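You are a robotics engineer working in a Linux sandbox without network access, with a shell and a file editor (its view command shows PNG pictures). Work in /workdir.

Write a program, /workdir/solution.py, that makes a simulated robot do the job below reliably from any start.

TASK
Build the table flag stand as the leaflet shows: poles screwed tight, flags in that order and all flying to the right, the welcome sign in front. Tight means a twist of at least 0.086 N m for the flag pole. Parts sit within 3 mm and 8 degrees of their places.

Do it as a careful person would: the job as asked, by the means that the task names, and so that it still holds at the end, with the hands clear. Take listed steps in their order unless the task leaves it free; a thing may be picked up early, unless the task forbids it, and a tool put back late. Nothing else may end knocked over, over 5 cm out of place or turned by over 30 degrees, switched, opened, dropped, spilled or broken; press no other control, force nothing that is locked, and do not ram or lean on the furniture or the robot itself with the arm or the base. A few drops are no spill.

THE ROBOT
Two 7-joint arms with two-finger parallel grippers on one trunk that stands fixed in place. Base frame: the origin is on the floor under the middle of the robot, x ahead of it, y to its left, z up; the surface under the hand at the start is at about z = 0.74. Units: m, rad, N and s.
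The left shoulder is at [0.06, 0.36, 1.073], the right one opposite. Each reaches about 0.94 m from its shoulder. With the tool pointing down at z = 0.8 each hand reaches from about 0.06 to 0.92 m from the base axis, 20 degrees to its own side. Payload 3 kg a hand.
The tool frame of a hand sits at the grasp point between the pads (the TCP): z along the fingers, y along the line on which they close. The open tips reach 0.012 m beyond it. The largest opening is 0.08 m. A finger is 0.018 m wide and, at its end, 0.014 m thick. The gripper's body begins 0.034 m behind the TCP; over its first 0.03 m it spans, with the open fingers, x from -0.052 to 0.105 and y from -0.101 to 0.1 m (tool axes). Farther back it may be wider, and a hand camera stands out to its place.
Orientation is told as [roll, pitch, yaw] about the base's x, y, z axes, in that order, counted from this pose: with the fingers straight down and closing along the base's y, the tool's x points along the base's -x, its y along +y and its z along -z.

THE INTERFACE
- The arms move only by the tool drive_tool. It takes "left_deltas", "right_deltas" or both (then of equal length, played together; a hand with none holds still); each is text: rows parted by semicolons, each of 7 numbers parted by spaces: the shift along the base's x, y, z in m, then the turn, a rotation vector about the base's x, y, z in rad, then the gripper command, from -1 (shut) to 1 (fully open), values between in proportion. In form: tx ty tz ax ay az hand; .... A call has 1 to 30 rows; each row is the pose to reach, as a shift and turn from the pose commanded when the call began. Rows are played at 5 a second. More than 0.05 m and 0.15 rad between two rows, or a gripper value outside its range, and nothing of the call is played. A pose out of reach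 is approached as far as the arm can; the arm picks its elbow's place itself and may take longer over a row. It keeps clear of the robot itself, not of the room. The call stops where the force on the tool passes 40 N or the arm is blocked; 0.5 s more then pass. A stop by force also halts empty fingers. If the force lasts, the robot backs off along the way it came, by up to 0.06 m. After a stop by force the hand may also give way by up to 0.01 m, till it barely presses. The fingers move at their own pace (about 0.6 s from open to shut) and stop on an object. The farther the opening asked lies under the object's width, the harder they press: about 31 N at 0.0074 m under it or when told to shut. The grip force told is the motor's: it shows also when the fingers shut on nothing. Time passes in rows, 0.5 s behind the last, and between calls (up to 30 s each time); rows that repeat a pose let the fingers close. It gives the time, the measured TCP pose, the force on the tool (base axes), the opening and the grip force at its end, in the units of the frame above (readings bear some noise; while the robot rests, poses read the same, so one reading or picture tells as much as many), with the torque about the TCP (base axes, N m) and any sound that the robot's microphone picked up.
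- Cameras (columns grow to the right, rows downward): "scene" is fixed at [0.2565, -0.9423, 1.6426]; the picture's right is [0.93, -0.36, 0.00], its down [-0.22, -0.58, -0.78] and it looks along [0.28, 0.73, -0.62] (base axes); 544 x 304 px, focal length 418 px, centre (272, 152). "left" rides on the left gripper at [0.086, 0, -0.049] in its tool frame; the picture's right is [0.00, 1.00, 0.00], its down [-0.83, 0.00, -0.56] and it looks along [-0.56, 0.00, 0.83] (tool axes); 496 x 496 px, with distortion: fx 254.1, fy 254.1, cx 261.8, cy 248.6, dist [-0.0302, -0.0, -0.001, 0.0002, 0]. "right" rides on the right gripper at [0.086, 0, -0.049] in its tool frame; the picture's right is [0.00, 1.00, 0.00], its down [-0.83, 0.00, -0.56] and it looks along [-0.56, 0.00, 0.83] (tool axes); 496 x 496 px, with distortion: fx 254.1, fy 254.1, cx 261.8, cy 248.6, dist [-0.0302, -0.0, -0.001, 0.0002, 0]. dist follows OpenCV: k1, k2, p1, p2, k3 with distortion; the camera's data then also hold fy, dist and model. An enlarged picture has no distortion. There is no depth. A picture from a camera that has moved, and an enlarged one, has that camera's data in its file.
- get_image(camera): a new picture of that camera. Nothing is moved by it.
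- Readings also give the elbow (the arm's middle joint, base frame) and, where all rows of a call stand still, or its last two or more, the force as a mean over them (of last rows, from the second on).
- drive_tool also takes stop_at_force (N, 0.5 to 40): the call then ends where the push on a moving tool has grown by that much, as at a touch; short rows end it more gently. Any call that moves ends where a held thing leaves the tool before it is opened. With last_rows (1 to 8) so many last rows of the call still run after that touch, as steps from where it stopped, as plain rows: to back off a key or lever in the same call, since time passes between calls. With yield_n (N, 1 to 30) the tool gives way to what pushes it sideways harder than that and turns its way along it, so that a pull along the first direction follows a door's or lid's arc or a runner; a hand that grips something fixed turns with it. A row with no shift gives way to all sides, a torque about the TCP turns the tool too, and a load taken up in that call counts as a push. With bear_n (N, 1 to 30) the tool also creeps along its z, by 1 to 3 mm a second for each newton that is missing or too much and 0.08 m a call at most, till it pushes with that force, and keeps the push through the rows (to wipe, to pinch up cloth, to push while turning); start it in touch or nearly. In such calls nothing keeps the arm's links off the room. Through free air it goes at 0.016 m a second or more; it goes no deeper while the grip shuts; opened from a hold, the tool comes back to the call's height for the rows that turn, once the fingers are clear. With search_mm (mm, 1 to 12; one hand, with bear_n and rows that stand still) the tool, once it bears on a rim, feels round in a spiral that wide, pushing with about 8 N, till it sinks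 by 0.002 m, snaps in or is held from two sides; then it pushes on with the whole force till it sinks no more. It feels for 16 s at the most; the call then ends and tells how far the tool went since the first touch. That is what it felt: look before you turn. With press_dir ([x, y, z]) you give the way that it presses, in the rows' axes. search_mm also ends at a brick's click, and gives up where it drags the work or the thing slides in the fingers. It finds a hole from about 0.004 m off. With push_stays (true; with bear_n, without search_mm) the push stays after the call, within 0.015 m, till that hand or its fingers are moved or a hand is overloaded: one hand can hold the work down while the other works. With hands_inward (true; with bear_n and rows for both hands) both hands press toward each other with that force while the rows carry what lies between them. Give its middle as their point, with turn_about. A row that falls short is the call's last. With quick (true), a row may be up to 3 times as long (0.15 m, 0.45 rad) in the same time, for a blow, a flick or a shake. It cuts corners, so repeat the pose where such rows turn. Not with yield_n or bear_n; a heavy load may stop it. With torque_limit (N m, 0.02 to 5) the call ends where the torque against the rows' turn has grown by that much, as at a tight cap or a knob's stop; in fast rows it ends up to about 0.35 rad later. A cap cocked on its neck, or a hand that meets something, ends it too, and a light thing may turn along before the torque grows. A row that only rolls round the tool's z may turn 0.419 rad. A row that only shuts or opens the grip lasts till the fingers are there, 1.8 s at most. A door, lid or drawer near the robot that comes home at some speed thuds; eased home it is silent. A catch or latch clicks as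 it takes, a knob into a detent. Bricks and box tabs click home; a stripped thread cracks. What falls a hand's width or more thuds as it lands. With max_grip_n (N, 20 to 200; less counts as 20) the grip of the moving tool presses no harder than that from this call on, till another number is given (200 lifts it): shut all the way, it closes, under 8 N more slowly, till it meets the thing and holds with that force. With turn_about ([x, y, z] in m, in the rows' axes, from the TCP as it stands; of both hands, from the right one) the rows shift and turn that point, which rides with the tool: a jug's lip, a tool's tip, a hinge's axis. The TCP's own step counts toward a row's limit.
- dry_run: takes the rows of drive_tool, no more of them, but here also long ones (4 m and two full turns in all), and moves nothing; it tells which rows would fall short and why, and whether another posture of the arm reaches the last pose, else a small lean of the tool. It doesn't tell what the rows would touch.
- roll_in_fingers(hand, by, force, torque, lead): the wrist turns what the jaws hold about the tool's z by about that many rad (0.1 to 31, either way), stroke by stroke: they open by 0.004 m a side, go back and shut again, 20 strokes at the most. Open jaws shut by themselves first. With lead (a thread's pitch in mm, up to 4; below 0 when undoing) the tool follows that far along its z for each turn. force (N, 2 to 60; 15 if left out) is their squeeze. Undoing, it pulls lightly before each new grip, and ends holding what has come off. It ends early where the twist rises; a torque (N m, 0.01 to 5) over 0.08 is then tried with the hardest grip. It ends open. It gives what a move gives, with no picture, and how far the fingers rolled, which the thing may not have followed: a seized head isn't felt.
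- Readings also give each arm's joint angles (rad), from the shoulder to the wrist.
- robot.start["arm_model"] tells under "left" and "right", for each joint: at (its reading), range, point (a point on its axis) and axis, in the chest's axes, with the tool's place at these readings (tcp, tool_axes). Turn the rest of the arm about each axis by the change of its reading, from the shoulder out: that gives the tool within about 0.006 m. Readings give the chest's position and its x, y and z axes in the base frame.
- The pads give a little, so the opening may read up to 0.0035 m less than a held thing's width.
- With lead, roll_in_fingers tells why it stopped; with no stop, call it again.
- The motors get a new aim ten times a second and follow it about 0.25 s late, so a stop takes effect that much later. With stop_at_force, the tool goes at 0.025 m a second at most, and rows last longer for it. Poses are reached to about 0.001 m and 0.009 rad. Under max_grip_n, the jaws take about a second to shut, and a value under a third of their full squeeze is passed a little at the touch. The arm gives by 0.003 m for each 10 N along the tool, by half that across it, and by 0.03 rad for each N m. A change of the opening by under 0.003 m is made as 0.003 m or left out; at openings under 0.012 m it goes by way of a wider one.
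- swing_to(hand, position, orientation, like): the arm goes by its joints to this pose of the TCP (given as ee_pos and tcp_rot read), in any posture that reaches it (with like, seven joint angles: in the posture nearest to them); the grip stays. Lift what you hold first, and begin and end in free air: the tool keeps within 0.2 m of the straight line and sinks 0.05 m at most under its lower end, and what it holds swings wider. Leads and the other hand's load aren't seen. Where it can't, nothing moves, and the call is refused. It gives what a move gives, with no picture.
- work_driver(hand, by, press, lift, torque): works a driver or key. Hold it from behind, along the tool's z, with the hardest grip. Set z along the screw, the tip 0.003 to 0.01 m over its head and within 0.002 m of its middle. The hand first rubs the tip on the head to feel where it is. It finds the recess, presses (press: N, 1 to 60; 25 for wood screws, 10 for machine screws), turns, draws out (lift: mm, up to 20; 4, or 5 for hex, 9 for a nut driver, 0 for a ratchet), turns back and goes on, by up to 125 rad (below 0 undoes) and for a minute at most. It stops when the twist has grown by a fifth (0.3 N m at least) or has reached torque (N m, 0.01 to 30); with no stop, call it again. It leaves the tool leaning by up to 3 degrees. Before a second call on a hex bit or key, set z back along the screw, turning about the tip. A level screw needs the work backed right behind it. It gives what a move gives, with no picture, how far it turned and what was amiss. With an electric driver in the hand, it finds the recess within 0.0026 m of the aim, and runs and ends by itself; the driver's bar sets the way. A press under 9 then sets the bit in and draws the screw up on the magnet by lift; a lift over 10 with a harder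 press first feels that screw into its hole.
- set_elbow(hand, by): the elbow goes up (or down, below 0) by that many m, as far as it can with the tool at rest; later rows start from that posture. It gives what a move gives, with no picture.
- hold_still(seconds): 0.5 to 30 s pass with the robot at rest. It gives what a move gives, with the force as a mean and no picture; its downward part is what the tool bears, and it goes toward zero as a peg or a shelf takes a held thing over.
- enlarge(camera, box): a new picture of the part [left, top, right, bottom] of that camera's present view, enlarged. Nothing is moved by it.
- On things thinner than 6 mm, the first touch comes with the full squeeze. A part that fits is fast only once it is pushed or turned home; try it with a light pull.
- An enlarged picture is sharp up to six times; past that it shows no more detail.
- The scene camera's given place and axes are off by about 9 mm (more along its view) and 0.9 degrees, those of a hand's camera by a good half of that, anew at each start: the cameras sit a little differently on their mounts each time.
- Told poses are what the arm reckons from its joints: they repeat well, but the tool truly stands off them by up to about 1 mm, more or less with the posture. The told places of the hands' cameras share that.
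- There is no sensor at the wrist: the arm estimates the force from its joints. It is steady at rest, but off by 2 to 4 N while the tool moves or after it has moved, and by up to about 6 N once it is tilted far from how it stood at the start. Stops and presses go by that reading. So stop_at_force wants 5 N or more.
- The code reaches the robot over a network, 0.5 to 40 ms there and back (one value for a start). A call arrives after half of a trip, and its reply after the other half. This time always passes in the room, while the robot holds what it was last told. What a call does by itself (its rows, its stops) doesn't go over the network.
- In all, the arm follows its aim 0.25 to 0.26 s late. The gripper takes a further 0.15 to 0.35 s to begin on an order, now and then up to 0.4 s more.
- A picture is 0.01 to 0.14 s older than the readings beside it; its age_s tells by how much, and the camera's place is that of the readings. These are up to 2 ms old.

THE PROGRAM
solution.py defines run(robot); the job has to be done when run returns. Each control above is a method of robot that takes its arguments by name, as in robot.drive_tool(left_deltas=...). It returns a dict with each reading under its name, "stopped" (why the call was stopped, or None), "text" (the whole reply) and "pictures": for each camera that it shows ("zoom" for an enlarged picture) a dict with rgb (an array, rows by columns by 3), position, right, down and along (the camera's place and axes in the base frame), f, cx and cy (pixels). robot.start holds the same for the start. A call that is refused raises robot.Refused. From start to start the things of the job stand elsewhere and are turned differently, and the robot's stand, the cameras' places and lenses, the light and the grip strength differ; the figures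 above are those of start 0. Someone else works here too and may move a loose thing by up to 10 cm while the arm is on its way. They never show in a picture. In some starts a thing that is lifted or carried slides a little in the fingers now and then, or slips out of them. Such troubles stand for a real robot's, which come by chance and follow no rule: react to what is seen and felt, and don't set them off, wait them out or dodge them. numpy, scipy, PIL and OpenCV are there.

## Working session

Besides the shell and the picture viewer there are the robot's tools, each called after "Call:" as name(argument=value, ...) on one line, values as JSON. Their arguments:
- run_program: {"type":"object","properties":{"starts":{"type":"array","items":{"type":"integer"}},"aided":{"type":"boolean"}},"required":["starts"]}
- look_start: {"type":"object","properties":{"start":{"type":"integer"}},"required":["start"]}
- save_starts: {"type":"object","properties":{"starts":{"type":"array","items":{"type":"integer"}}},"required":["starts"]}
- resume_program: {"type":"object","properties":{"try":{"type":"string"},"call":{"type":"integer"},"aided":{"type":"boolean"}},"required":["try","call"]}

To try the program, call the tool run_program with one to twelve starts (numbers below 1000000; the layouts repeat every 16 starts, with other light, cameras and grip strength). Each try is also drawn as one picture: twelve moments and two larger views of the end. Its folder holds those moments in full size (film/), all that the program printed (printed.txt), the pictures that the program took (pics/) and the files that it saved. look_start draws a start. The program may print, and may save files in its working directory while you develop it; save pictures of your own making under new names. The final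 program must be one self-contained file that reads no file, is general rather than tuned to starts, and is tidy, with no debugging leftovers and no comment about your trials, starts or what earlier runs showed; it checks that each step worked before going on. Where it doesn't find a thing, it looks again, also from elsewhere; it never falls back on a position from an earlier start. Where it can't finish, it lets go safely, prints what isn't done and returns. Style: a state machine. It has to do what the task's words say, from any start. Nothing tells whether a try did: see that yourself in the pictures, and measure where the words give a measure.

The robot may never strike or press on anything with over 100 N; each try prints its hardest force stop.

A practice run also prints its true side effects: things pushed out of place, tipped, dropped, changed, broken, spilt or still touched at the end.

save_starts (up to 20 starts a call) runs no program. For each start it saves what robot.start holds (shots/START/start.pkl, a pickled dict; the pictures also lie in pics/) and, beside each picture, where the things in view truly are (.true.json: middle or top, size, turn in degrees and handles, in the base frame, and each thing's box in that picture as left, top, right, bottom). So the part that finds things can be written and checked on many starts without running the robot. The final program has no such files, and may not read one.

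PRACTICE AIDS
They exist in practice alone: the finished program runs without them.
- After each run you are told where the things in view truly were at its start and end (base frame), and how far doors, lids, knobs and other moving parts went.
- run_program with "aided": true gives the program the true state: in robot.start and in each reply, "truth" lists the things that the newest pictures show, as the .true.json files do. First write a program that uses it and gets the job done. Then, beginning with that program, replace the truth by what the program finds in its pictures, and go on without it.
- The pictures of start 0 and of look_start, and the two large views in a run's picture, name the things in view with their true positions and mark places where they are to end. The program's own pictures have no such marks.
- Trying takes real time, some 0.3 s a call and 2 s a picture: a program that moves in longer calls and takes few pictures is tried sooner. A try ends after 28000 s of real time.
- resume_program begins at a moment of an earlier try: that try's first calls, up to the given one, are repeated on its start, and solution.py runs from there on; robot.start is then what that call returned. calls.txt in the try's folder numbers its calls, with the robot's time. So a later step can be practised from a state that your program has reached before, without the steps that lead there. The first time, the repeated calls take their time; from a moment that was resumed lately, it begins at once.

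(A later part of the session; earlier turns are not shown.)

```bash
cd /workdir; cat src/j_work.py
```

```text
# ------------------------------------------------------------------ skills

# How far a part may shift (mm) and turn (mrad) in the fingers: across the pads, through them, and along its own z.
PLAY = {"rosette": (2, 0.3, 2, 5, 30, 0), "pole": (0.6, 0.3, 3, 5, 30, 0), "flag": (0.5, 0.3, 3, 5, 80, 40),
        "finial": (0.3, 0.3, 3, 15, 15, 0), "sign": (1, 0.5, 3, 10, 30, 3)}


class Worker:
    """The motions and measurements that the job is made of."""

    def __init__(self, robot):
        self.robot = robot
        self.arms = [Arm(robot, name) for name in HANDS]
        self.scene = Scene()
        self.planner = Planner(self.scene, self.arms)
        self.aim = None     # the arm that was sent somewhere last, and the pose
        self.load = None    # the part that is held
        self.holder = None  # the arm that holds it
        self.grip = None
        self.fumbles = 0    # the setbacks since it was taken

    @property
    def load_pose(self):
        return self.holder.pose @ self.grip.inverse()

    # -------- getting about

    def hang(self, arm):
        """How far below the tool's point the hand and its load can reach."""
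        if arm is not self.holder:
            return 0.06
        return max(0.06, np.linalg.norm(SKINS[self.load.kind] - self.grip.p, axis=1).max())

    def make_way(self, arm):
        for other in self.arms:
            if other is not arm:
                self.park(other)

    def travel(self, arm, goal):
        """Goes straight to a pose that is near and has room on the way, else over everything."""
        self.make_way(arm)
        self.aim = arm, goal
        poses = arm.line(arm.pose, goal, Arm.NEAR)
        if (arm is self.holder or flat_distance(arm.pose.p, goal.p) > 0.15
                or effort(arm, poses, arm.asked, self.scene.points()) > EASY):
            poses = self.swing_over(arm, goal)
        arm.follow(poses + [goal])

    def swing_over(self, arm, goal):
        """Rises and swings over everything until it stands above a pose.  Returns the way down to it."""
        first, last = (overhead(arm, pose, self.hang(arm)) for pose in (arm.pose, goal))
        stop = arm.play(arm.line(arm.pose, first, 0.025) + arm.line(first, arm.upright(first), Arm.TRAVEL))
        if arm.pose.p[2] < first.p[2] - 0.02:
            raise Trouble(f"the {arm.name} arm could not rise ({stop})")
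        arm.swing_to(arm.upright(last))
        return arm.line(arm.pose, last, Arm.TRAVEL) + arm.line(last, goal, 0.025)

    def aloft(self, arm, x, y, yaw=0.0):
        """Goes to a pose high over the table, unless it is there."""
        goal = arm.upright(overhead(arm, Pose([x, y, 1.12], tool_frame(yaw)), self.hang(arm)))
        if np.linalg.norm(arm.pose.p - goal.p) > 0.01:
            self.swing_over(arm, goal)

    def park(self, arm):
        wall = self.scene.wall[0, 1] if len(self.scene.wall) else 0.56
        self.aloft(arm, 0.36, min(0.6 * arm.side, wall - 0.16))

    def back_off(self, arm):
        """Takes the hand a little way out of whatever it was doing."""
        if arm.holds() and not arm.loaded:
            arm.jaws(min(arm.opening + 16 * MM, Arm.OPEN))
        if arm.pose.p[2] < CRUISE + 0.11:
            away = arm.pose.raised(0.09) if arm.loaded and arm.pose.lean < 0.7 else backed(arm.pose, 0.09)
            arm.play(arm.line(arm.pose, away, 8 * MM))

    # -------- measuring

    def screens(self, view, thing):
        """The pieces of other things that may hide a thing, or be taken for it."""
        def distance(other):
            return np.linalg.norm(other.points.mean(0) - view.eye.p)

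        return [piece for other in self.scene.things if other is not thing and other.kind not in FIXTURES + ("peg",)
                and (other.golden and thing.golden or distance(other) < distance(thing)) for piece in other.pieces]

    def measure(self, view, thing, spread, reach, screens=None, guesses=None, pivot=ORIGIN, shape=None):
        """A thing's pose in a picture, from the best of some guesses; Trouble if it isn't there."""
        screens = self.screens(view, thing) if screens is None else screens
        fits = [fit([view], shape or thing.shape, guess, thing.feature, spread, reach, screens, pivot)
                for guess in guesses or [thing.pose]]
        pose, quality = max(fits, key=lambda found: found[1])
        thing.doubts = 0 if quality >= 0.5 else thing.doubts + 1
        if thing.doubts:
            raise Trouble(f"a {thing.kind} is not where it was expected")
        return pose

    def sight(self, arm, thing, reach):
        """Measures a standing thing from where the hand is."""
        points = thing.points
        view = arm.look(points[points[:, 2] > points[:, 2].max() - 0.06], reach + (3 if thing.kind in ROUND else 12) * MM)
        spread = {"flag": (8, 8, 0.3, 3, 3, 100), "sign": (8, 8, 0.3, 3, 0, 20),
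                  "pole": (5, 5, 0.3, 8, 8, 0)}.get(thing.kind, (8, 8, 0.2, 0, 0, 0))
        if thing.post is not None:      # its place is known, but it may sit too high
            spread = (1.5, 1.5, 3) + spread[3:]
        turns = {"flag": (0.0, -0.15, 0.15), "sign": np.arange(-4, 5) * 0.025}.get(thing.kind, (0.0,))
        shape = SIGN_EDGE if thing.kind == "sign" else thing.shape
        peg = self.scene.peg_under(thing) if thing.kind == "flag" else None
        thing.pose = self.measure(view, thing, spread, reach, guesses=[spun(thing.pose, angle) for angle in turns], shape=shape)
        if peg:
            peg.pose = Pose(thing.pose.p)

    def sight_post(self, view, target):
        """Measures where a post stands, by its flag if it has one and then by its topmost part."""
        scene, post = self.scene, target.post
        flag = scene.find("flag", post)
        screens = [piece for other in scene.things if other.post != post and other.golden or other is self.load
                   for piece in other.pieces]
        if flag:
            found = self.measure(view, flag, (6, 6, 0.2, 0, 0, 60), 8 * MM, screens)
            scene.shift_post(post, found.p - flag.pose.p)
            flag.pose = found
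            screens += flag.pieces
        tip = POLE_LENGTH * UP if target.kind == "pole" else np.zeros(3)
        lean = 3 if target.kind == "pole" else 0
        found = self.measure(view, target, (6, 6, 0.05, lean, lean, 0), (2 if flag else 8) * MM, screens, pivot=Pose(tip))
        scene.shift_post(post, found(tip) - target.pose(tip))

    def fit_load(self, views, axis, turns, play, shape, screens):
        """Measures how the held part sits in the fingers; it may have slid along an axis, and turned between the pads."""
        tool, part = self.holder.pose, self.load
        across = unit(np.cross(tool.R[:, 1], axis))
        frame = Pose(tool.p, np.c_[across, np.cross(axis, across), axis])
        own, fits = frame.inverse() @ self.load_pose, []
        for slide, (pitch, yaw) in itertools.product((0, 6 * MM, 12 * MM), turns):
            guess = frame.nudged([0, 0, -slide, 0, pitch, yaw]) @ own
            left_out = [guess(piece) for piece in part.shape[len(shape):]]
            pose, quality = fit(views, shape, guess, part.feature, play, 6 * MM, screens + left_out, own.inverse())
            fits.append((quality - 0.1 * bool(fits), pose))
            if fits[-1][0] > 0.85:
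                break
        quality, pose = max(fits, key=lambda found: found[0])
        if quality < 0.5:
            raise Trouble(f"the {part.kind} has shifted in the fingers")
        part.pose, self.grip = pose, pose.inverse() @ tool

    def check_load(self, views):
        """Measures the held part in pictures of its own hand."""
        part, turns = self.load, [(0, 0)]
        part.pose = self.load_pose
        if part.kind == "flag":
            droop = np.sign(-self.grip.R[1, 1] * (self.grip.p[0] - 0.045))
            turns = list(itertools.product((0, 0.15 * droop, 0.3 * droop), (0, -0.06, 0.06)))
        shape = part.shape[:1] if part.kind == "finial" else part.shape     # the ball mirrors the hand, and has no clear outline
        self.fit_load(views, part.pose.R[:, 2], turns, PLAY[part.kind], shape, self.screens(views[0], part))

    def check_seat(self, arm, part):
        """Measures a mounted part from where the hand is.  Returns how far it is too high, and turned."""
        seat = self.scene.seat(part.kind, part.post)
        if part.kind == "sign":
            view, shape, screens = self.sight_slot(arm, part), SIGN_IN_SLOT, []
            part.pose, spread = self.scene.seat(part.kind, part.post), (1, 0.4, 3, 80, 20, 3)
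        else:
            view, shape, screens = arm.look(np.r_[part.points, seat(SKINS[part.kind])], 8 * MM), part.shape, None
            spread = (0.4, 0.4, 3, 0, 0, 80 * (part.kind == "flag"))
        places = [part.pose] + [Pose(seat.p, part.pose.R)] * int(part.pose.p[2] > seat.p[2] + 4 * MM)
        guesses = [spun(pose, angle) for pose in places for angle in ((0, -0.15, 0.15) if part.kind == "flag" else (0,))]
        part.pose = self.measure(view, part, spread, 6 * MM, screens, guesses, shape=shape)
        return part.pose.p[2] - seat.p[2], 0.0 if part.kind in ROUND else wrap(part.pose.yaw - seat.yaw)

    def look_at_load(self):
        points = self.load_pose(SKINS[self.load.kind])
        return self.holder.look(np.r_[points, points - 10 * MM * UP], 10 * MM)

    def vantage(self, arm, poses, target):
        """Of some poses of the tool, a free one from which the target and the load show against a plain background."""
        tip = target.points[target.points[:, 2].argmax()]
        golden = np.concatenate([thing.points for thing in self.scene.things
                                 if thing.golden and thing is not self.load and thing.post != target.post])
        points = self.scene.points(self.load)

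        def cost(pose):
            eye = (pose @ MOUNT).p
            rays = (golden - eye) / np.linalg.norm(golden - eye, axis=1, keepdims=True)
            apart = [np.linalg.norm(rays - unit(point - eye), axis=1).min() for point in (tip, (pose @ self.grip.inverse()).p)]
            return effort(arm, [pose], arm.asked, points) + 3 * math.exp(-apart[0] / 0.04) + 2 * math.exp(-apart[1] / 0.06)

        return min(poses, key=cost)

    # -------- taking and leaving

    def come_down(self, arm, goal, height):
        """Comes to a pose from straight above, ready to stop at a touch."""
        arm.move(goal.raised(height))
        for force in (9, 12):
            if not arm.feel(goal.p - arm.pose.p, Arm.GENTLE, force):
                return arm.settle(goal, 0.6 * MM)
        raise Trouble("the fingers met something on their way down")

    def grasp(self, arm, thing, grasp):
        """Looks at a part from close by and shuts the fingers on it."""
        grip, expected = thing.pose.inverse() @ grasp, thing.pose
        arm.asked = WIDE[thing.kind]
        self.travel(arm, arm.pulled_in(grasp.raised(0.055)))
        self.sight(arm, thing, 14 * MM)
        if thing.kind == "pole":
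            tip = POLE_LENGTH * UP
            thing.pose = Pose(thing.pose(tip) - tip, expected.R)
        grasp = Pose(thing.pose.p, yawed(thing.pose.yaw)) @ grip
        self.come_down(arm, grasp, thing.points[:, 2].max() - grasp.p[2] + 20 * MM)
        self.shut_on(arm, thing, grip, grasp)

    def shut_on(self, arm, thing, grip, grasp):
        """Shuts the fingers, which have been brought to a grasp, and makes the part their load."""
        if arm.jaws(0.0):       # the tips have caught on the floor
            arm.move(backed(arm.pose, MM))
            arm.jaws(0.0)
        if not arm.holds():
            thing.doubts += thing is not self.load
            raise Trouble(f"the fingers missed the {thing.kind}")
        if self.holder:
            self.holder.loaded = False
        self.grip = grip @ Pose(grasp.inverse()(arm.pose.p) * (1, 0, 1))     # the pads centre the part
        self.load, self.holder, self.fumbles, arm.loaded = thing, arm, 0, True

    def take(self, arm, thing, grasp):
        self.grasp(arm, thing, grasp)
        arm.move(arm.pose.raised({"flag": 0.05, "pole": 0.04, "sign": 0.02}.get(thing.kind, 0.03)), 8 * MM)
        if thing.kind != "sign":
            self.check_load([self.look_at_load()])

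    def unload(self, pose, post=None):
        """Notes that the held part now rests at a pose, on the table or on a post."""
        self.load.pose, self.load.post, self.holder.loaded = pose, post, False
        self.load = self.holder = self.grip = None

    def lose_load(self):
        """Notes that the held part has gone down from where it was: onto its post, or astray."""
        part = self.load
        self.unload(self.load_pose)
        part.post, part.fetched, part.pushes = self.scene.post_under(part), False, 0
        if part.post is None:
            part.pose, part.doubts = part.pose.raised(TABLE - part.points[:, 2].min()), 1
        else:
            part.pose = self.scene.seat(part.kind, part.post)

    def check_hold(self):
        arm = self.holder
        arm.loaded = False
        arm.jaws(0.0)
        arm.loaded = arm.holds()
        if not arm.loaded:
            self.lose_load()

    def lower(self, level, step):
        """Lowers the held part until its foot is at a level, or rests on something.  Returns what is missing."""
        for force in (8, 11):
            way = self.load_pose.p[2] - level
            if way > 0.8 * MM:
                self.holder.feel(-way * UP, step, force)
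        return self.load_pose.p[2] - level

    def put_down(self):
        """Stands the held part on the table, where it can be taken again for its post."""
        arm, part = self.holder, self.load
        pose = self.planner.put_down(arm, part, self.grip)
        self.travel(arm, pose.raised(0.035) @ self.grip)
        if part.kind != "sign":
            self.check_load([self.look_at_load()])
        arm.move(pose.raised(0.02) @ self.grip, 8 * MM)
        if self.lower(TABLE + 5 * MM, 2 * MM) < 2 * MM:
            self.lower(TABLE + 0.1 * MM, Arm.CREEP)
        self.unload(Pose(at_height(self.load_pose.p, TABLE), yawed(self.load_pose.yaw)))
        part.fetched = True
        for _ in range(0 if part.kind in ROUND else 2):     # a plate on its edge falls over if it is let go at once
            arm.jaws(arm.opening + 3.3 * MM)
        arm.jaws(WIDE[part.kind])
        arm.move(arm.pose.raised(0.055), 10 * MM)
        self.sight(arm, part, 8 * MM)

    def swing(self, flag, angle):
        """Pushes a flag round on its peg, until its panel is within reach."""
        goal = flag.pose.yaw + angle
        arm, poses = self.planner.swing_stroke(flag, angle)
        arm.asked = 0.0
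        self.travel(arm, arm.pulled_in(poses[0].raised(0.055)))
        expected = flag.pose
        self.sight(arm, flag, 14 * MM)
        mend = Pose(flag.pose.p, yawed(flag.pose.yaw)) @ expected.inverse()
        poses = [Pose(mend(pose.p), pose.R) for pose in poses]
        self.come_down(arm, poses[0], 18 * MM)
        arm.follow(poses, stop_at_force=14)
        flag.pose = Pose(flag.pose.p, yawed(goal))
        off = 4 * MM * flag.pose.R[:, 1]
        arm.follow([arm.pose.shifted(off)] + arm.line(arm.pose.shifted(off), arm.pose.shifted(off + 0.055 * UP), Arm.NEAR))
        self.sight(arm, flag, 8 * MM)

    # -------- rescuing

    def reach_in(self, arm, grasp):
        """Comes to a grasp along the fingers.  If their tips are near a floor there, they feel for it and stay just off it."""
        ready, gap = backed(grasp, 25 * MM), box_gap(grasp, finger_boxes(arm.asked), floor=self.scene.floor(grasp.p))
        beyond = max(gap, 0) + 2.5 * MM if gap < 3 * MM else 0.0
        arm.move(ready, 10 * MM)
        arm.settle(ready, 0.6 * MM)
        for force, back, step in ((9, 6 * MM, Arm.GENTLE), (7, -beyond, Arm.CREEP), (10, 1.5 * MM, Arm.CREEP)):
            if grasp.inverse()(arm.pose.p)[2] < -back - 0.5 * MM:
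                arm.feel(backed(grasp, back).p - arm.pose.p, step, force)
        deepest = arm.pose
        if grasp.inverse()(deepest.p)[2] < -4.5 * MM:
            raise Trouble("the fingers met something on their way in")
        for _ in range(6 if beyond else 0):
            if arm.pose.p[2] < deepest.p[2] + 0.3 * MM:
                arm.move(arm.pose.raised(0.6 * MM))

    def pick_up(self, arm, thing, grasp, width):
        """Looks at a fallen part from close by, pinches it and lifts it."""
        grip, level = thing.pose.inverse() @ grasp, thing.pose.inverse() @ Pose(grasp.p)
        arm.asked = width + PINCH_ROOM
        self.travel(arm, arm.pulled_in(backed(grasp, 0.06)))
        thing.pose = self.measure(arm.look(thing.points, 10 * MM), thing, (4, 4, 0.3, 5, 5, 40), 6 * MM, pivot=level)
        grasp = thing.pose @ grip
        self.reach_in(arm, grasp)
        self.shut_on(arm, thing, grip, grasp)
        if abs(arm.opening + MM - width) > 3.5 * MM:
            self.lose_load()
            raise Trouble(f"the fingers have a wrong hold of the {thing.kind}")
        arm.move(arm.pose.raised(0.05), 6 * MM)

    def push(self, arm, thing, start, end):
        """Pushes a fallen part along with shut fingers, as far as it goes with ease."""
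        arm.asked = 0.0
        self.travel(arm, arm.pulled_in(backed(start, 0.06)))
        thing.doubts, thing.pushes = 1, thing.pushes + 1
        self.reach_in(arm, start)
        arm.feel(end.p - start.p, Arm.GENTLE, 9)
        thing.pose = thing.pose.shifted(at_height(arm.pose.p - start.p, 0))
        clear = arm.pose.shifted(-3 * MM * unit(end.p - start.p))
        arm.follow([clear] + arm.line(clear, backed(clear, 0.06), 8 * MM))

    def hand_over(self):
        """Lets the other hand take the held part from above, so that it can be stood up."""
        giver, part = self.holder, self.load
        taker = next(arm for arm in self.arms if arm is not giver)
        pose, take = self.planner.hand_over(giver, taker, part, self.grip)
        self.travel(giver, pose @ self.grip)
        taker.asked, grasp = WIDE[part.kind], self.load_pose @ take
        self.aim = taker, grasp @ Pose([0, -0.025, -0.06])
        taker.follow(self.swing_over(taker, backed(grasp, 0.15)))
        if part.kind != "sign":     # it can't slide far in a pinch by its edges, and shows badly against the white hand
            views = []
            for side in (-0.025, 0.025):
                taker.move(grasp @ Pose([0, side, -0.06]))
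                views.append(taker.look(self.load_pose(SKINS[part.kind]), 15 * MM))
            tips = [giver.pose(piece) for piece in box_pieces(finger_boxes(giver.opening)[::2])]
            turns = [(pitch, 0) for pitch in (0, 0.15, -0.15, 0.3, -0.3)]
            self.fit_load(views, -giver.pose.R[:, 2], turns, (3, 2, 3, 20, 80, 20), part.shape, tips)
            grasp = self.load_pose @ take
        taker.move(backed(grasp, 0.06))
        self.reach_in(taker, grasp)
        self.shut_on(taker, part, take, grasp)
        giver.jaws(giver.opening + PINCH_ROOM)
        giver.move(backed(giver.pose, 0.04), 5 * MM, stop_at_force=12)
        giver.move(backed(giver.pose, 0.11))

    def lay_down(self):
        """Lays the held part on the table, however it sits in the fingers."""
        arm = self.holder
        self.travel(arm, self.planner.lay_down(arm, self.load, self.grip).raised(self.hang(arm)))
        self.let_down()

    def let_down(self):
        """Lowers the held part onto whatever is under it, and leaves it there."""
        arm = self.holder
        arm.feel((TABLE - arm.pose.p[2]) * UP, Arm.GENTLE, 9)
        self.lose_load()
        self.back_off(arm)

    # -------- fitting

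    def line_up(self, post):
        """Brings the held part just over its post, by a picture that shows both.  Returns the pose of its seat."""
        arm, part, scene = self.holder, self.load, self.scene
        kind = part.kind
        cost, seated = self.planner.delivery(arm, kind, self.grip, post, part)
        if cost == math.inf:
            raise Trouble(f"the {kind} can't be brought to its post")
        axes = yawed((seated @ self.grip.inverse()).yaw)
        entry = ENTRIES[kind] - SEATS[kind]
        target = scene.find({"rosette": "stud", "pole": "rosette"}.get(kind, "pole"), post)
        over = Pose(scene.seat(kind, post).p, axes).raised(entry + 20 * MM) @ self.grip
        self.travel(arm, self.vantage(arm, [over @ Pose([0, y, 0]) for y in (-0.02, 0.02, -0.03, 0.03, -0.04, 0.04)], target))

        part.pose = self.load_pose
        own = SKINS[kind]
        foot = part.pose(own[(own[:, 2] < 0.06) & (np.linalg.norm(own[:, :2], axis=1) < 0.02)])
        top = target.points[target.points[:, 2] > target.points[:, 2].max() - 0.025]
        view = arm.look(np.r_[foot, top], 9 * MM)
        self.check_load([view] if kind == "rosette" else [view, self.look_at_load()])
        self.sight_post(view, target)
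        seat = Pose(scene.seat(kind, post).p, axes)
        if kind == "pole":
            over = view.tool.shifted(seat.raised(entry).p - part.pose.p)
        else:
            over = seat.raised(entry) @ self.grip
        high, low = over.raised(15 * MM), over.raised(2 * MM)
        arm.follow(arm.line(arm.pose, high, Arm.NEAR) + arm.line(high, low, 7 * MM))
        arm.settle(low, point=self.grip.inverse().p)
        return seat

    def thread_on(self, post):
        """Gets the held part's hole onto its post.  Returns the pose of its seat."""
        arm, kind = self.holder, self.load.kind
        inside = BASE_TOP + ENTRIES[kind] - 4 * MM
        for attempt in range(3):
            seat = self.line_up(post)
            arm.feel(-8 * MM * UP)
            if self.load_pose.p[2] > inside:
                arm.play([arm.pose] * 6, bear_n=5, **({"search_mm": 3} if attempt else {}))
            if self.load_pose.p[2] < inside:
                return seat
            arm.move(arm.pose.raised(20 * MM))
        raise Trouble(f"the {kind} does not go onto its post")

    def drive_home(self, seat, post):
        """Brings the held part, which is on its post, down to its seat and leaves it there."""
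        arm, part = self.holder, self.load
        if part.kind == "finial":
            arm.play([arm.pose] * 10, bear_n=20)
        elif part.kind != "pole":
            missing = self.lower(seat.p[2] + 0.5 * MM, Arm.GENTLE)
            if missing > ENTRIES[part.kind] - SEATS[part.kind] - 9 * MM:
                raise Trouble(f"the {part.kind} sticks on its post")
            if missing > 4 * MM:    # it is jammed in the fingers; once let go it lines up with its post
                seat = seat.raised(missing)
        self.unload(seat, post)
        if part.kind == "pole":
            self.spin(arm, part)
        arm.jaws(WIDE[part.kind])
        arm.move(arm.pose.raised(0.05), 10 * MM)

    def spin(self, arm, pole):
        """Spins a pole down its thread by its tip, until the twist rises."""
        for _ in range(4):
            stop = arm.call(self.robot.roll_in_fingers, hand=arm.name, by=31, force=30, torque=0.1, lead=1.0)
            arm.asked = arm.opening
            pole.spun += arm.reply.get("fingers rolled", 0.0)
            if stop and "twist" not in stop:
                raise Trouble(f"the pole could not be spun ({stop})")
            if pole.spun > (0.5 if stop else 1.4) * THREAD_TURN:     # weak fingers slip on the tip before the twist rises
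                return
            if stop:    # the thread has caught too soon
                arm.call(self.robot.roll_in_fingers, hand=arm.name, by=-pole.spun - 1, force=30, lead=-1.0)
                pole.spun = 0.0
        raise Trouble("the pole does not run down its thread")

    def reseat(self, arm, part, grasp):
        """Takes hold of a part that sits badly on its post, turns it the right way and drives it home."""
        post = part.post
        self.grasp(arm, part, grasp)
        seat, pose = self.scene.seat(part.kind, post), self.load_pose
        angle = wrap(seat.yaw - pose.yaw) if part.kind == "flag" else 0.0
        arm.follow([spun(pose, share * angle) @ self.grip for share in np.linspace(0, 1, 2 + int(abs(angle) / 0.08))])
        self.drive_home(seat, post)

    def sight_slot(self, arm, sign):
        """A picture of the sign and of the slot, whose place is measured by the nearest rosette."""
        scene = self.scene
        rosette = min((scene.find("rosette", post) for post in (1, 2)), key=lambda it: flat_distance(it.pose.p, (arm.pose @ MOUNT).p))
        view = arm.look(np.r_[sign.points, rosette.points], 8 * MM)
        shift = self.measure(view, rosette, (3, 3, 0.3, 0, 0, 0), 5 * MM, scene.find("pole", rosette.post).pieces).p - rosette.pose.p
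        for post in POSTS:
            scene.shift_post(post, shift)
        return view

    def slot_in(self, post):
        """Sets the held sign's foot into the slot's mouth, and raises the sign until it drops in."""
        arm, sign, scene = self.holder, self.load, self.scene
        self.travel(arm, backed(scene.slot @ LEANING_SIGN @ self.grip, 0.06))
        arm.move(backed(arm.pose, -0.045), 8 * MM)
        for attempt in range(5):
            sign.pose = self.load_pose
            view = self.sight_slot(arm, sign)
            sign.pose = self.measure(view, sign, (5, 0.5, 0.3, 10, 3, 3), 6 * MM, [], pivot=Pose(self.grip.p))
            self.grip = sign.pose.inverse() @ view.tool
            mouth = scene.slot @ LEANING_SIGN
            if attempt and np.all(np.abs(mouth.inverse()(sign.pose.p)) < (0.9 * MM, 1.3 * MM, 2 * MM)):
                break
            ready = backed(mouth @ self.grip, 5 * MM)
            arm.move(backed(arm.pose, 5 * MM * bool(attempt)))
            arm.move(ready, 5 * MM)
            arm.settle(ready)
            arm.feel(5.7 * MM * ready.R[:, 2], force=8)
        else:
            raise Trouble("the sign does not find the slot")
        poses = righting(scene.slot, self.grip)
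        self.unload(scene.seat("sign", post), post)
        arm.jaws(WIDE["sign"])
        arm.follow(arm.line(arm.pose, poses[0], 2 * MM) + poses + poses[-1:] * 4, stop_at_force=15)
        arm.move(backed(arm.pose, 0.06), 8 * MM)

    def wrench(self, pole):
        """Tightens a pole by its thick shaft, where the fingers have twice the lever, until they slip."""
        for arm, stroke in self.planner.wrench_strokes(pole):
            arm.asked, outside = 30 * MM, withdrawn(stroke[0], 0.06)
            self.make_way(arm)
            way = self.swing_over(arm, outside)
            if arm.can_follow(way + arm.line(outside, stroke[0], Arm.NEAR) + stroke):
                break
        else:
            raise Trouble("there is no room to tighten a pole")
        self.aim = arm, outside
        arm.follow(way + [outside])
        self.measure(arm.look(pole.points, 8 * MM), pole, (3, 3, 3, 3, 3, 0), 6 * MM, [])
        for _ in range(2):
            arm.move(stroke[0], 10 * MM)
            arm.settle(stroke[0], 0.6 * MM)
            arm.jaws(0.0)
            if not 8 * MM < arm.opening < 14 * MM:
                raise Trouble("the fingers missed the pole's shaft")
            stop = arm.play([Pose(arm.pose.p, pose.R @ stroke[0].R.T @ arm.pose.R) for pose in stroke])
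            arm.jaws(30 * MM)
            if stop:
                raise Trouble(f"the tightening stroke was cut short ({stop})")
        arm.move(stroke[0], 10 * MM)
        arm.move(outside)
```

```bash
cd /workdir; cat src/k_job.py
```

```text
# ------------------------------------------------------------------ the job

class State(enum.Enum):
    """The states of the job; each value names the method of Job that does the state's step."""
    SURVEY = "survey"
    LAY_OUT = "lay_out"
    CALIBRATE = "calibrate"
    SEARCH = "search"
    CHOOSE = "choose"
    SWING = "swing_flag"
    TAKE = "take_part"
    PICK_UP = "pick_part_up"
    PUSH = "push_part"
    HAND_OVER = "hand_part_over"
    PUT_DOWN = "put_part_down"
    LAY_DOWN = "lay_part_down"
    FIT = "fit_part"
    TIGHTEN = "tighten"
    REVISIT = "revisit"
    CHECK = "check"
    MEND = "mend"
    RECOVER = "recover"
    FINISH = "finish"
    END = None


PATIENCE = 12       # so many setbacks in a row are borne
MOST_STEPS = 400


class Job(Worker):
    """The state machine.  Each state's method does its step and returns the next state."""

    def __init__(self, robot):
        super().__init__(robot)
        self.state = State.SURVEY
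        self.views = []         # the pictures of the last survey
        self.plan = NO_PLAN
        self.laid_out = False   # whether the scene has been laid out with calibrated cameras
        self.setbacks = 0       # since a part was last found to sit as it should
        self.inspected = False  # whether the flags have been looked at again, after everything else

    def run(self):
        for count in itertools.count():
            if self.state is State.END:
                return
            if self.setbacks > PATIENCE or count > MOST_STEPS:
                self.state = State.FINISH
            self.state = self.step()

    def step(self):
        try:
            return getattr(self, self.state.value)()
        except (Trouble, self.robot.Refused) as trouble:
            print(f"{self.state.name}: {trouble}")
            self.setbacks += 1
            return State.RECOVER

    # -------- the states

    def survey(self):
        self.photograph()
        if not self.laid_out:
            return State.LAY_OUT
        for fixture in self.scene.loose(*FIXTURES):
            if pose := self.masked_survey().moved(fixture):
                self.scene.move_fixture(fixture, pose)
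        return State.CHOOSE if self.load else State.SEARCH

    def lay_out(self):
        self.find_fixtures()
        self.find_small_parts()
        self.find_clutter()
        self.laid_out = all(arm.camera.calibrated for arm in self.arms)
        return State.CHOOSE if self.laid_out else State.CALIBRATE

    def calibrate(self):
        for arm in self.arms:
            if not arm.camera.calibrated:
                self.calibrate_arm(arm)
        return State.LAY_OUT

    def search(self):
        for part in self.scene.loose(*STEPS):
            if part.doubts:
                self.search_for(part)
        self.find_clutter()
        return State.CHOOSE

    def choose(self):
        """Picks the next thing to do, in the leaflet's order."""
        scene = self.scene
        if self.load:
            return self.choose_for_load()
        if scene.step is None:
            if self.inspected:
                return State.FINISH
            self.inspected = True
            for flag in scene.mounted("flag"):
                flag.done = False
        for part in scene.mounted(scene.step):
            if not part.done:
                self.plan = Plan(0.0, None, part)
                return State.REVISIT if part.kind != "pole" or part.spun > THREAD_TURN / 2 else State.MEND
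        rescue = cheapest(map(self.planner.rescue, scene.fallen()), NO_PLAN)
        self.plan = rescue
        if rescue.cost > 3 * EASY:
            self.plan = self.choose_push(2)
        if self.plan.cost == math.inf:
            self.plan = self.choose_part(scene.step)
        if self.plan.cost == math.inf:
            self.plan = rescue if rescue.cost < math.inf else self.choose_push(6)
        if self.plan.cost == math.inf:
            raise Trouble(f"no {scene.step} can be brought to its post")
        plan = self.plan
        return State.PUSH if plan.end else State.PICK_UP if plan.width else State.SWING if plan.swing else State.TAKE

    def choose_push(self, most):
        return cheapest((self.planner.push(part) for part in self.scene.fallen() if part.pushes < most), NO_PLAN)

    def choose_part(self, kind):
        scene, planner = self.scene, self.planner
        if kind == "pole" and not scene.mounted(kind) and (plan := planner.fetch(planner.hemmed_in())).cost < math.inf:
            return plan
        for post in scene.empty_posts(kind)[::-1]:
            plan = planner.next_move([part for part in scene.at_hand(kind) if post in scene.posts_for(part)], post)
            if plan.cost < math.inf:
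                return plan
        return NO_PLAN

    def choose_for_load(self):
        if self.fumbles > 3:
            return State.LAY_DOWN
        if not stands(self.grip):
            return State.HAND_OVER
        return State.PUT_DOWN if self.plan.post is None or self.fumbles > 1 else State.FIT

    def swing_flag(self):
        self.swing(self.plan.thing, self.plan.swing)
        return State.CHOOSE

    def take_part(self):
        self.take(self.plan.arm, self.plan.thing, self.plan.grasp)
        return State.PUT_DOWN if self.plan.post is None else State.FIT

    def pick_part_up(self):
        self.pick_up(self.plan.arm, self.plan.thing, self.plan.grasp, self.plan.width)
        return State.CHOOSE

    def push_part(self):
        self.push(self.plan.arm, self.plan.thing, self.plan.grasp, self.plan.end)
        return State.SURVEY

    def hand_part_over(self):
        self.hand_over()
        self.plan = Plan(0.0, self.holder, self.load, None, self.planner.post_for(self.holder, self.load, self.grip))
        return State.CHOOSE

    def put_part_down(self):
        self.put_down()
        return State.CHOOSE

    def lay_part_down(self):
        self.lay_down()
        return State.SURVEY

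    def fit_part(self):
        post = self.plan.post
        if self.load.kind == "sign":
            self.slot_in(post)
        else:
            self.drive_home(self.thread_on(post), post)
        return State.CHECK

    def tighten(self):
        self.wrench(self.plan.thing)
        self.plan.thing.done, self.setbacks = True, 0
        return State.CHOOSE

    def revisit(self):
        part = self.plan.thing
        arm, pose = self.planner.viewpoint(part)
        self.plan, arm.asked = self.plan._replace(arm=arm), WIDE[part.kind]
        self.travel(arm, pose)
        return State.CHECK

    def check(self):
        part = self.plan.thing
        high, turned = self.check_seat(self.plan.arm, part)
        if high > 2 * MM or abs(turned) > math.radians(4):
            self.setbacks += 1
            return State.MEND
        if part.kind == "pole":
            return State.TIGHTEN
        part.done, self.setbacks = True, 0
        return State.CHOOSE

    def mend(self):
        part = self.plan.thing
        arm, grasp = self.planner.regrasp(part)
        self.plan = Plan(0.0, arm, part, grasp, part.post)
        self.reseat(arm, part, grasp)
        return State.CHECK

    def recover(self):
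        """Gets clear of what went wrong, so that the table can be looked at anew."""
        if self.aim:
            arm, pose = self.aim
            arm.shunned.append(pose)
            self.aim = None
        if self.load:
            self.fumbles += 1
            self.check_hold()
        for arm in sorted(self.arms, key=lambda it: it.loaded):
            self.back_off(arm)
        for part in self.scene.fallen():
            part.doubts += part is not self.load
        for part in self.scene.things:
            if part.kind in STEPS and not part.done and part.doubts > 1:
                part.post = None
        misplaced = any(thing.doubts and thing.post is not None for thing in self.scene.things)
        return State.CHOOSE if self.load and not misplaced else State.SURVEY

    def finish(self):
        """Lets go of whatever is held, takes the hands away and tells what is not done."""
        for action in [self.lay_down, self.let_down] + [functools.partial(self.park, arm) for arm in self.arms]:
            try:
                if self.load or action not in (self.lay_down, self.let_down):
                    action()
            except (Trouble, self.robot.Refused) as trouble:
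                print(f"FINISH: {trouble}")
        undone = [f"{kind} ({count})" for kind in STEPS
                  if (count := len(self.scene.empty_posts(kind)) + sum(not part.done for part in self.scene.mounted(kind)))]
        print("Not done: " + ", ".join(undone) if undone else "The flag stand is built.")
        return State.END

    # -------- finding things

    def photograph(self):
        """Takes pictures of the whole table; after a setback it takes them from other places."""
        shift = 0.04 * math.sin(2.0 * self.setbacks)
        self.views = []
        for arm, ys in zip(self.arms, ((0.40, 0.16), (-0.35, -0.08))):
            self.make_way(arm)
            views = []
            for x, y in ((0.42, ys[0]), (0.66, ys[0]), (0.66, ys[1]), (0.42, ys[1])):
                self.aloft(arm, x + shift, y - abs(shift))
                views.append(arm.picture([42, 0, 482, 440]))
                if arm is self.holder:
                    views[-1].carried = [self.load_pose(piece) for piece in self.load.shape]
            arm.camera.grey = table_tint(views)
            self.views += views

    def photograph_place(self, place, radius):
        """Takes enlarged pictures of a place from all round it."""
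        arm = min(self.arms, key=lambda it: flat_distance(it.shoulder, place))
        self.make_way(arm)
        views = []
        for side in np.radians([-95, -35, 35, 95]):
            yaw = arm.azimuth(place) + side
            x, y, _ = place - 0.14 * yawed(yaw)[:, 0]
            self.aloft(arm, max(x, 0.3), min(y, self.scene.wall[0, 1] - 0.16), yaw)
            views.append(arm.look(place, radius))
        return views

    def find_fixtures(self):
        """Lays out the scene from scratch: the base, the block with the poles, and the rack with the flags and the sign."""
        survey = Survey(self.views)
        base, (block, poles), flags = survey.base(), survey.block(), survey.flags()
        if base is None or block is None or len(poles) < len(POSTS) or len(flags) < len(POSTS):
            raise Trouble("the base, the poles and the flags are not all to be seen")
        things = [Thing("base", base), Thing("block", block), Thing("rack", flags["green"])]
        things += [Thing("stud", Pose(base(STUD_PLACES[post])), post=post) for post in POSTS]
        things += [Thing("pole", Pose(place)) for place in poles]
        things += [Thing("flag", pose, colour) for colour, pose in flags.items()]
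        things += [Thing("peg", Pose(pose.p)) for pose in flags.values()]
        self.scene.things = things + [Thing("sign", flags["green"] @ Pose(SIGN_IN_RACK))]

    def known_pieces(self):
        """The pieces of the parts whose places are known."""
        return [piece for part in self.scene.things for piece in part.pieces
                if part.kind in STEPS + ("stud",) and part is not self.load and (part.done or not part.doubts)]

    def masked_survey(self):
        """The survey, less the known parts, which could be taken for others."""
        survey = Survey(self.views)
        survey.hide(self.known_pieces())
        return survey

    def find_small_parts(self):
        """Adds the rosettes and the finials to the scene; those that don't show are left to a later search."""
        scene = self.scene
        for kind, places in zip(("rosette", "finial"), self.masked_survey().loose_parts(scene.loose(*FIXTURES))):
            scene.things += [Thing(kind, Pose(place)) for place in places]
            for _ in POSTS[len(places):]:
                scene.things.append(Thing(kind, Pose(at_height(scene.find("base").pose.p, TABLE))))
                scene.things[-1].doubts = 1

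    def find_clutter(self):
        survey = self.masked_survey()
        self.scene.wall = survey.wall()
        self.scene.clutter = survey.clutter([piece for thing in self.scene.things for piece in thing.pieces])

    def search_for(self, part):
        """Looks closely at the places where the survey shows a lost part's colour."""
        for place in sightings(self.masked_survey(), part, self.scene.clutter):
            pose = locate(self.photograph_place(place, SEARCH_RADIUS[part.kind]), part, place, self.known_pieces())
            if pose:
                part.pose, part.doubts = pose, 0
                part.post = self.scene.post_under(part)
                return

    def calibration_poses(self, arm, place):
        middle = arm.twisted(place, np.zeros(3), 0.0).yaw
        groups = [[Pose(at_height(place, TABLE + height), tool_frame(middle + yaw)) for yaw in yaws]
                  for height, yaws in ((0.28, (0, -1.5, 1.5)), (0.12, (1.5, 0, -1.5)))]
        for shift, roll in ((0.05, 0), (-0.05, 0), (0, 0.4), (0, -0.4)):
            groups.append([Pose(place, tool_frame(middle, 0, roll)) @ Pose([0, shift, -0.135])])
        return groups

    def calibrate_arm(self, arm):
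        """Finds the true place of an arm's camera by looking at one small part from many sides."""
        scene = self.scene

        def awkwardness(part):
            poses = sum(self.calibration_poses(arm, part.pose.p), [])
            return (effort(arm, poses, Arm.OPEN, scene.points()) + flat_distance(part.pose.p, (0.58, 0.12 * arm.side))
                    + 1.2 * (part.kind == "rosette"))       # a rosette's flank mirrors the table

        part = min(scene.at_hand("rosette", "finial"), key=awkwardness, default=None)
        if part is None or awkwardness(part) == math.inf:
            raise Trouble(f"the {arm.name} camera has nothing to be calibrated by")
        groups = self.calibration_poses(arm, part.pose.p)
        views = []
        for poses in groups:
            views.append([])
            for pose in poses:
                self.travel(arm, pose)
                views[-1].append(arm.look(part.pose.p + 0.01 * UP, 0.038))
        screens = [piece for other in scene.loose(*ROUND) if other is not part for piece in other.pieces]
        if not calibrate(arm.camera, views, part.shape, part.pose.p, screens):
            self.aim = arm, groups[0][0]
            raise Trouble(f"the pictures of the {arm.name} camera do not agree")


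def run(robot):
    Job(robot).run()
```

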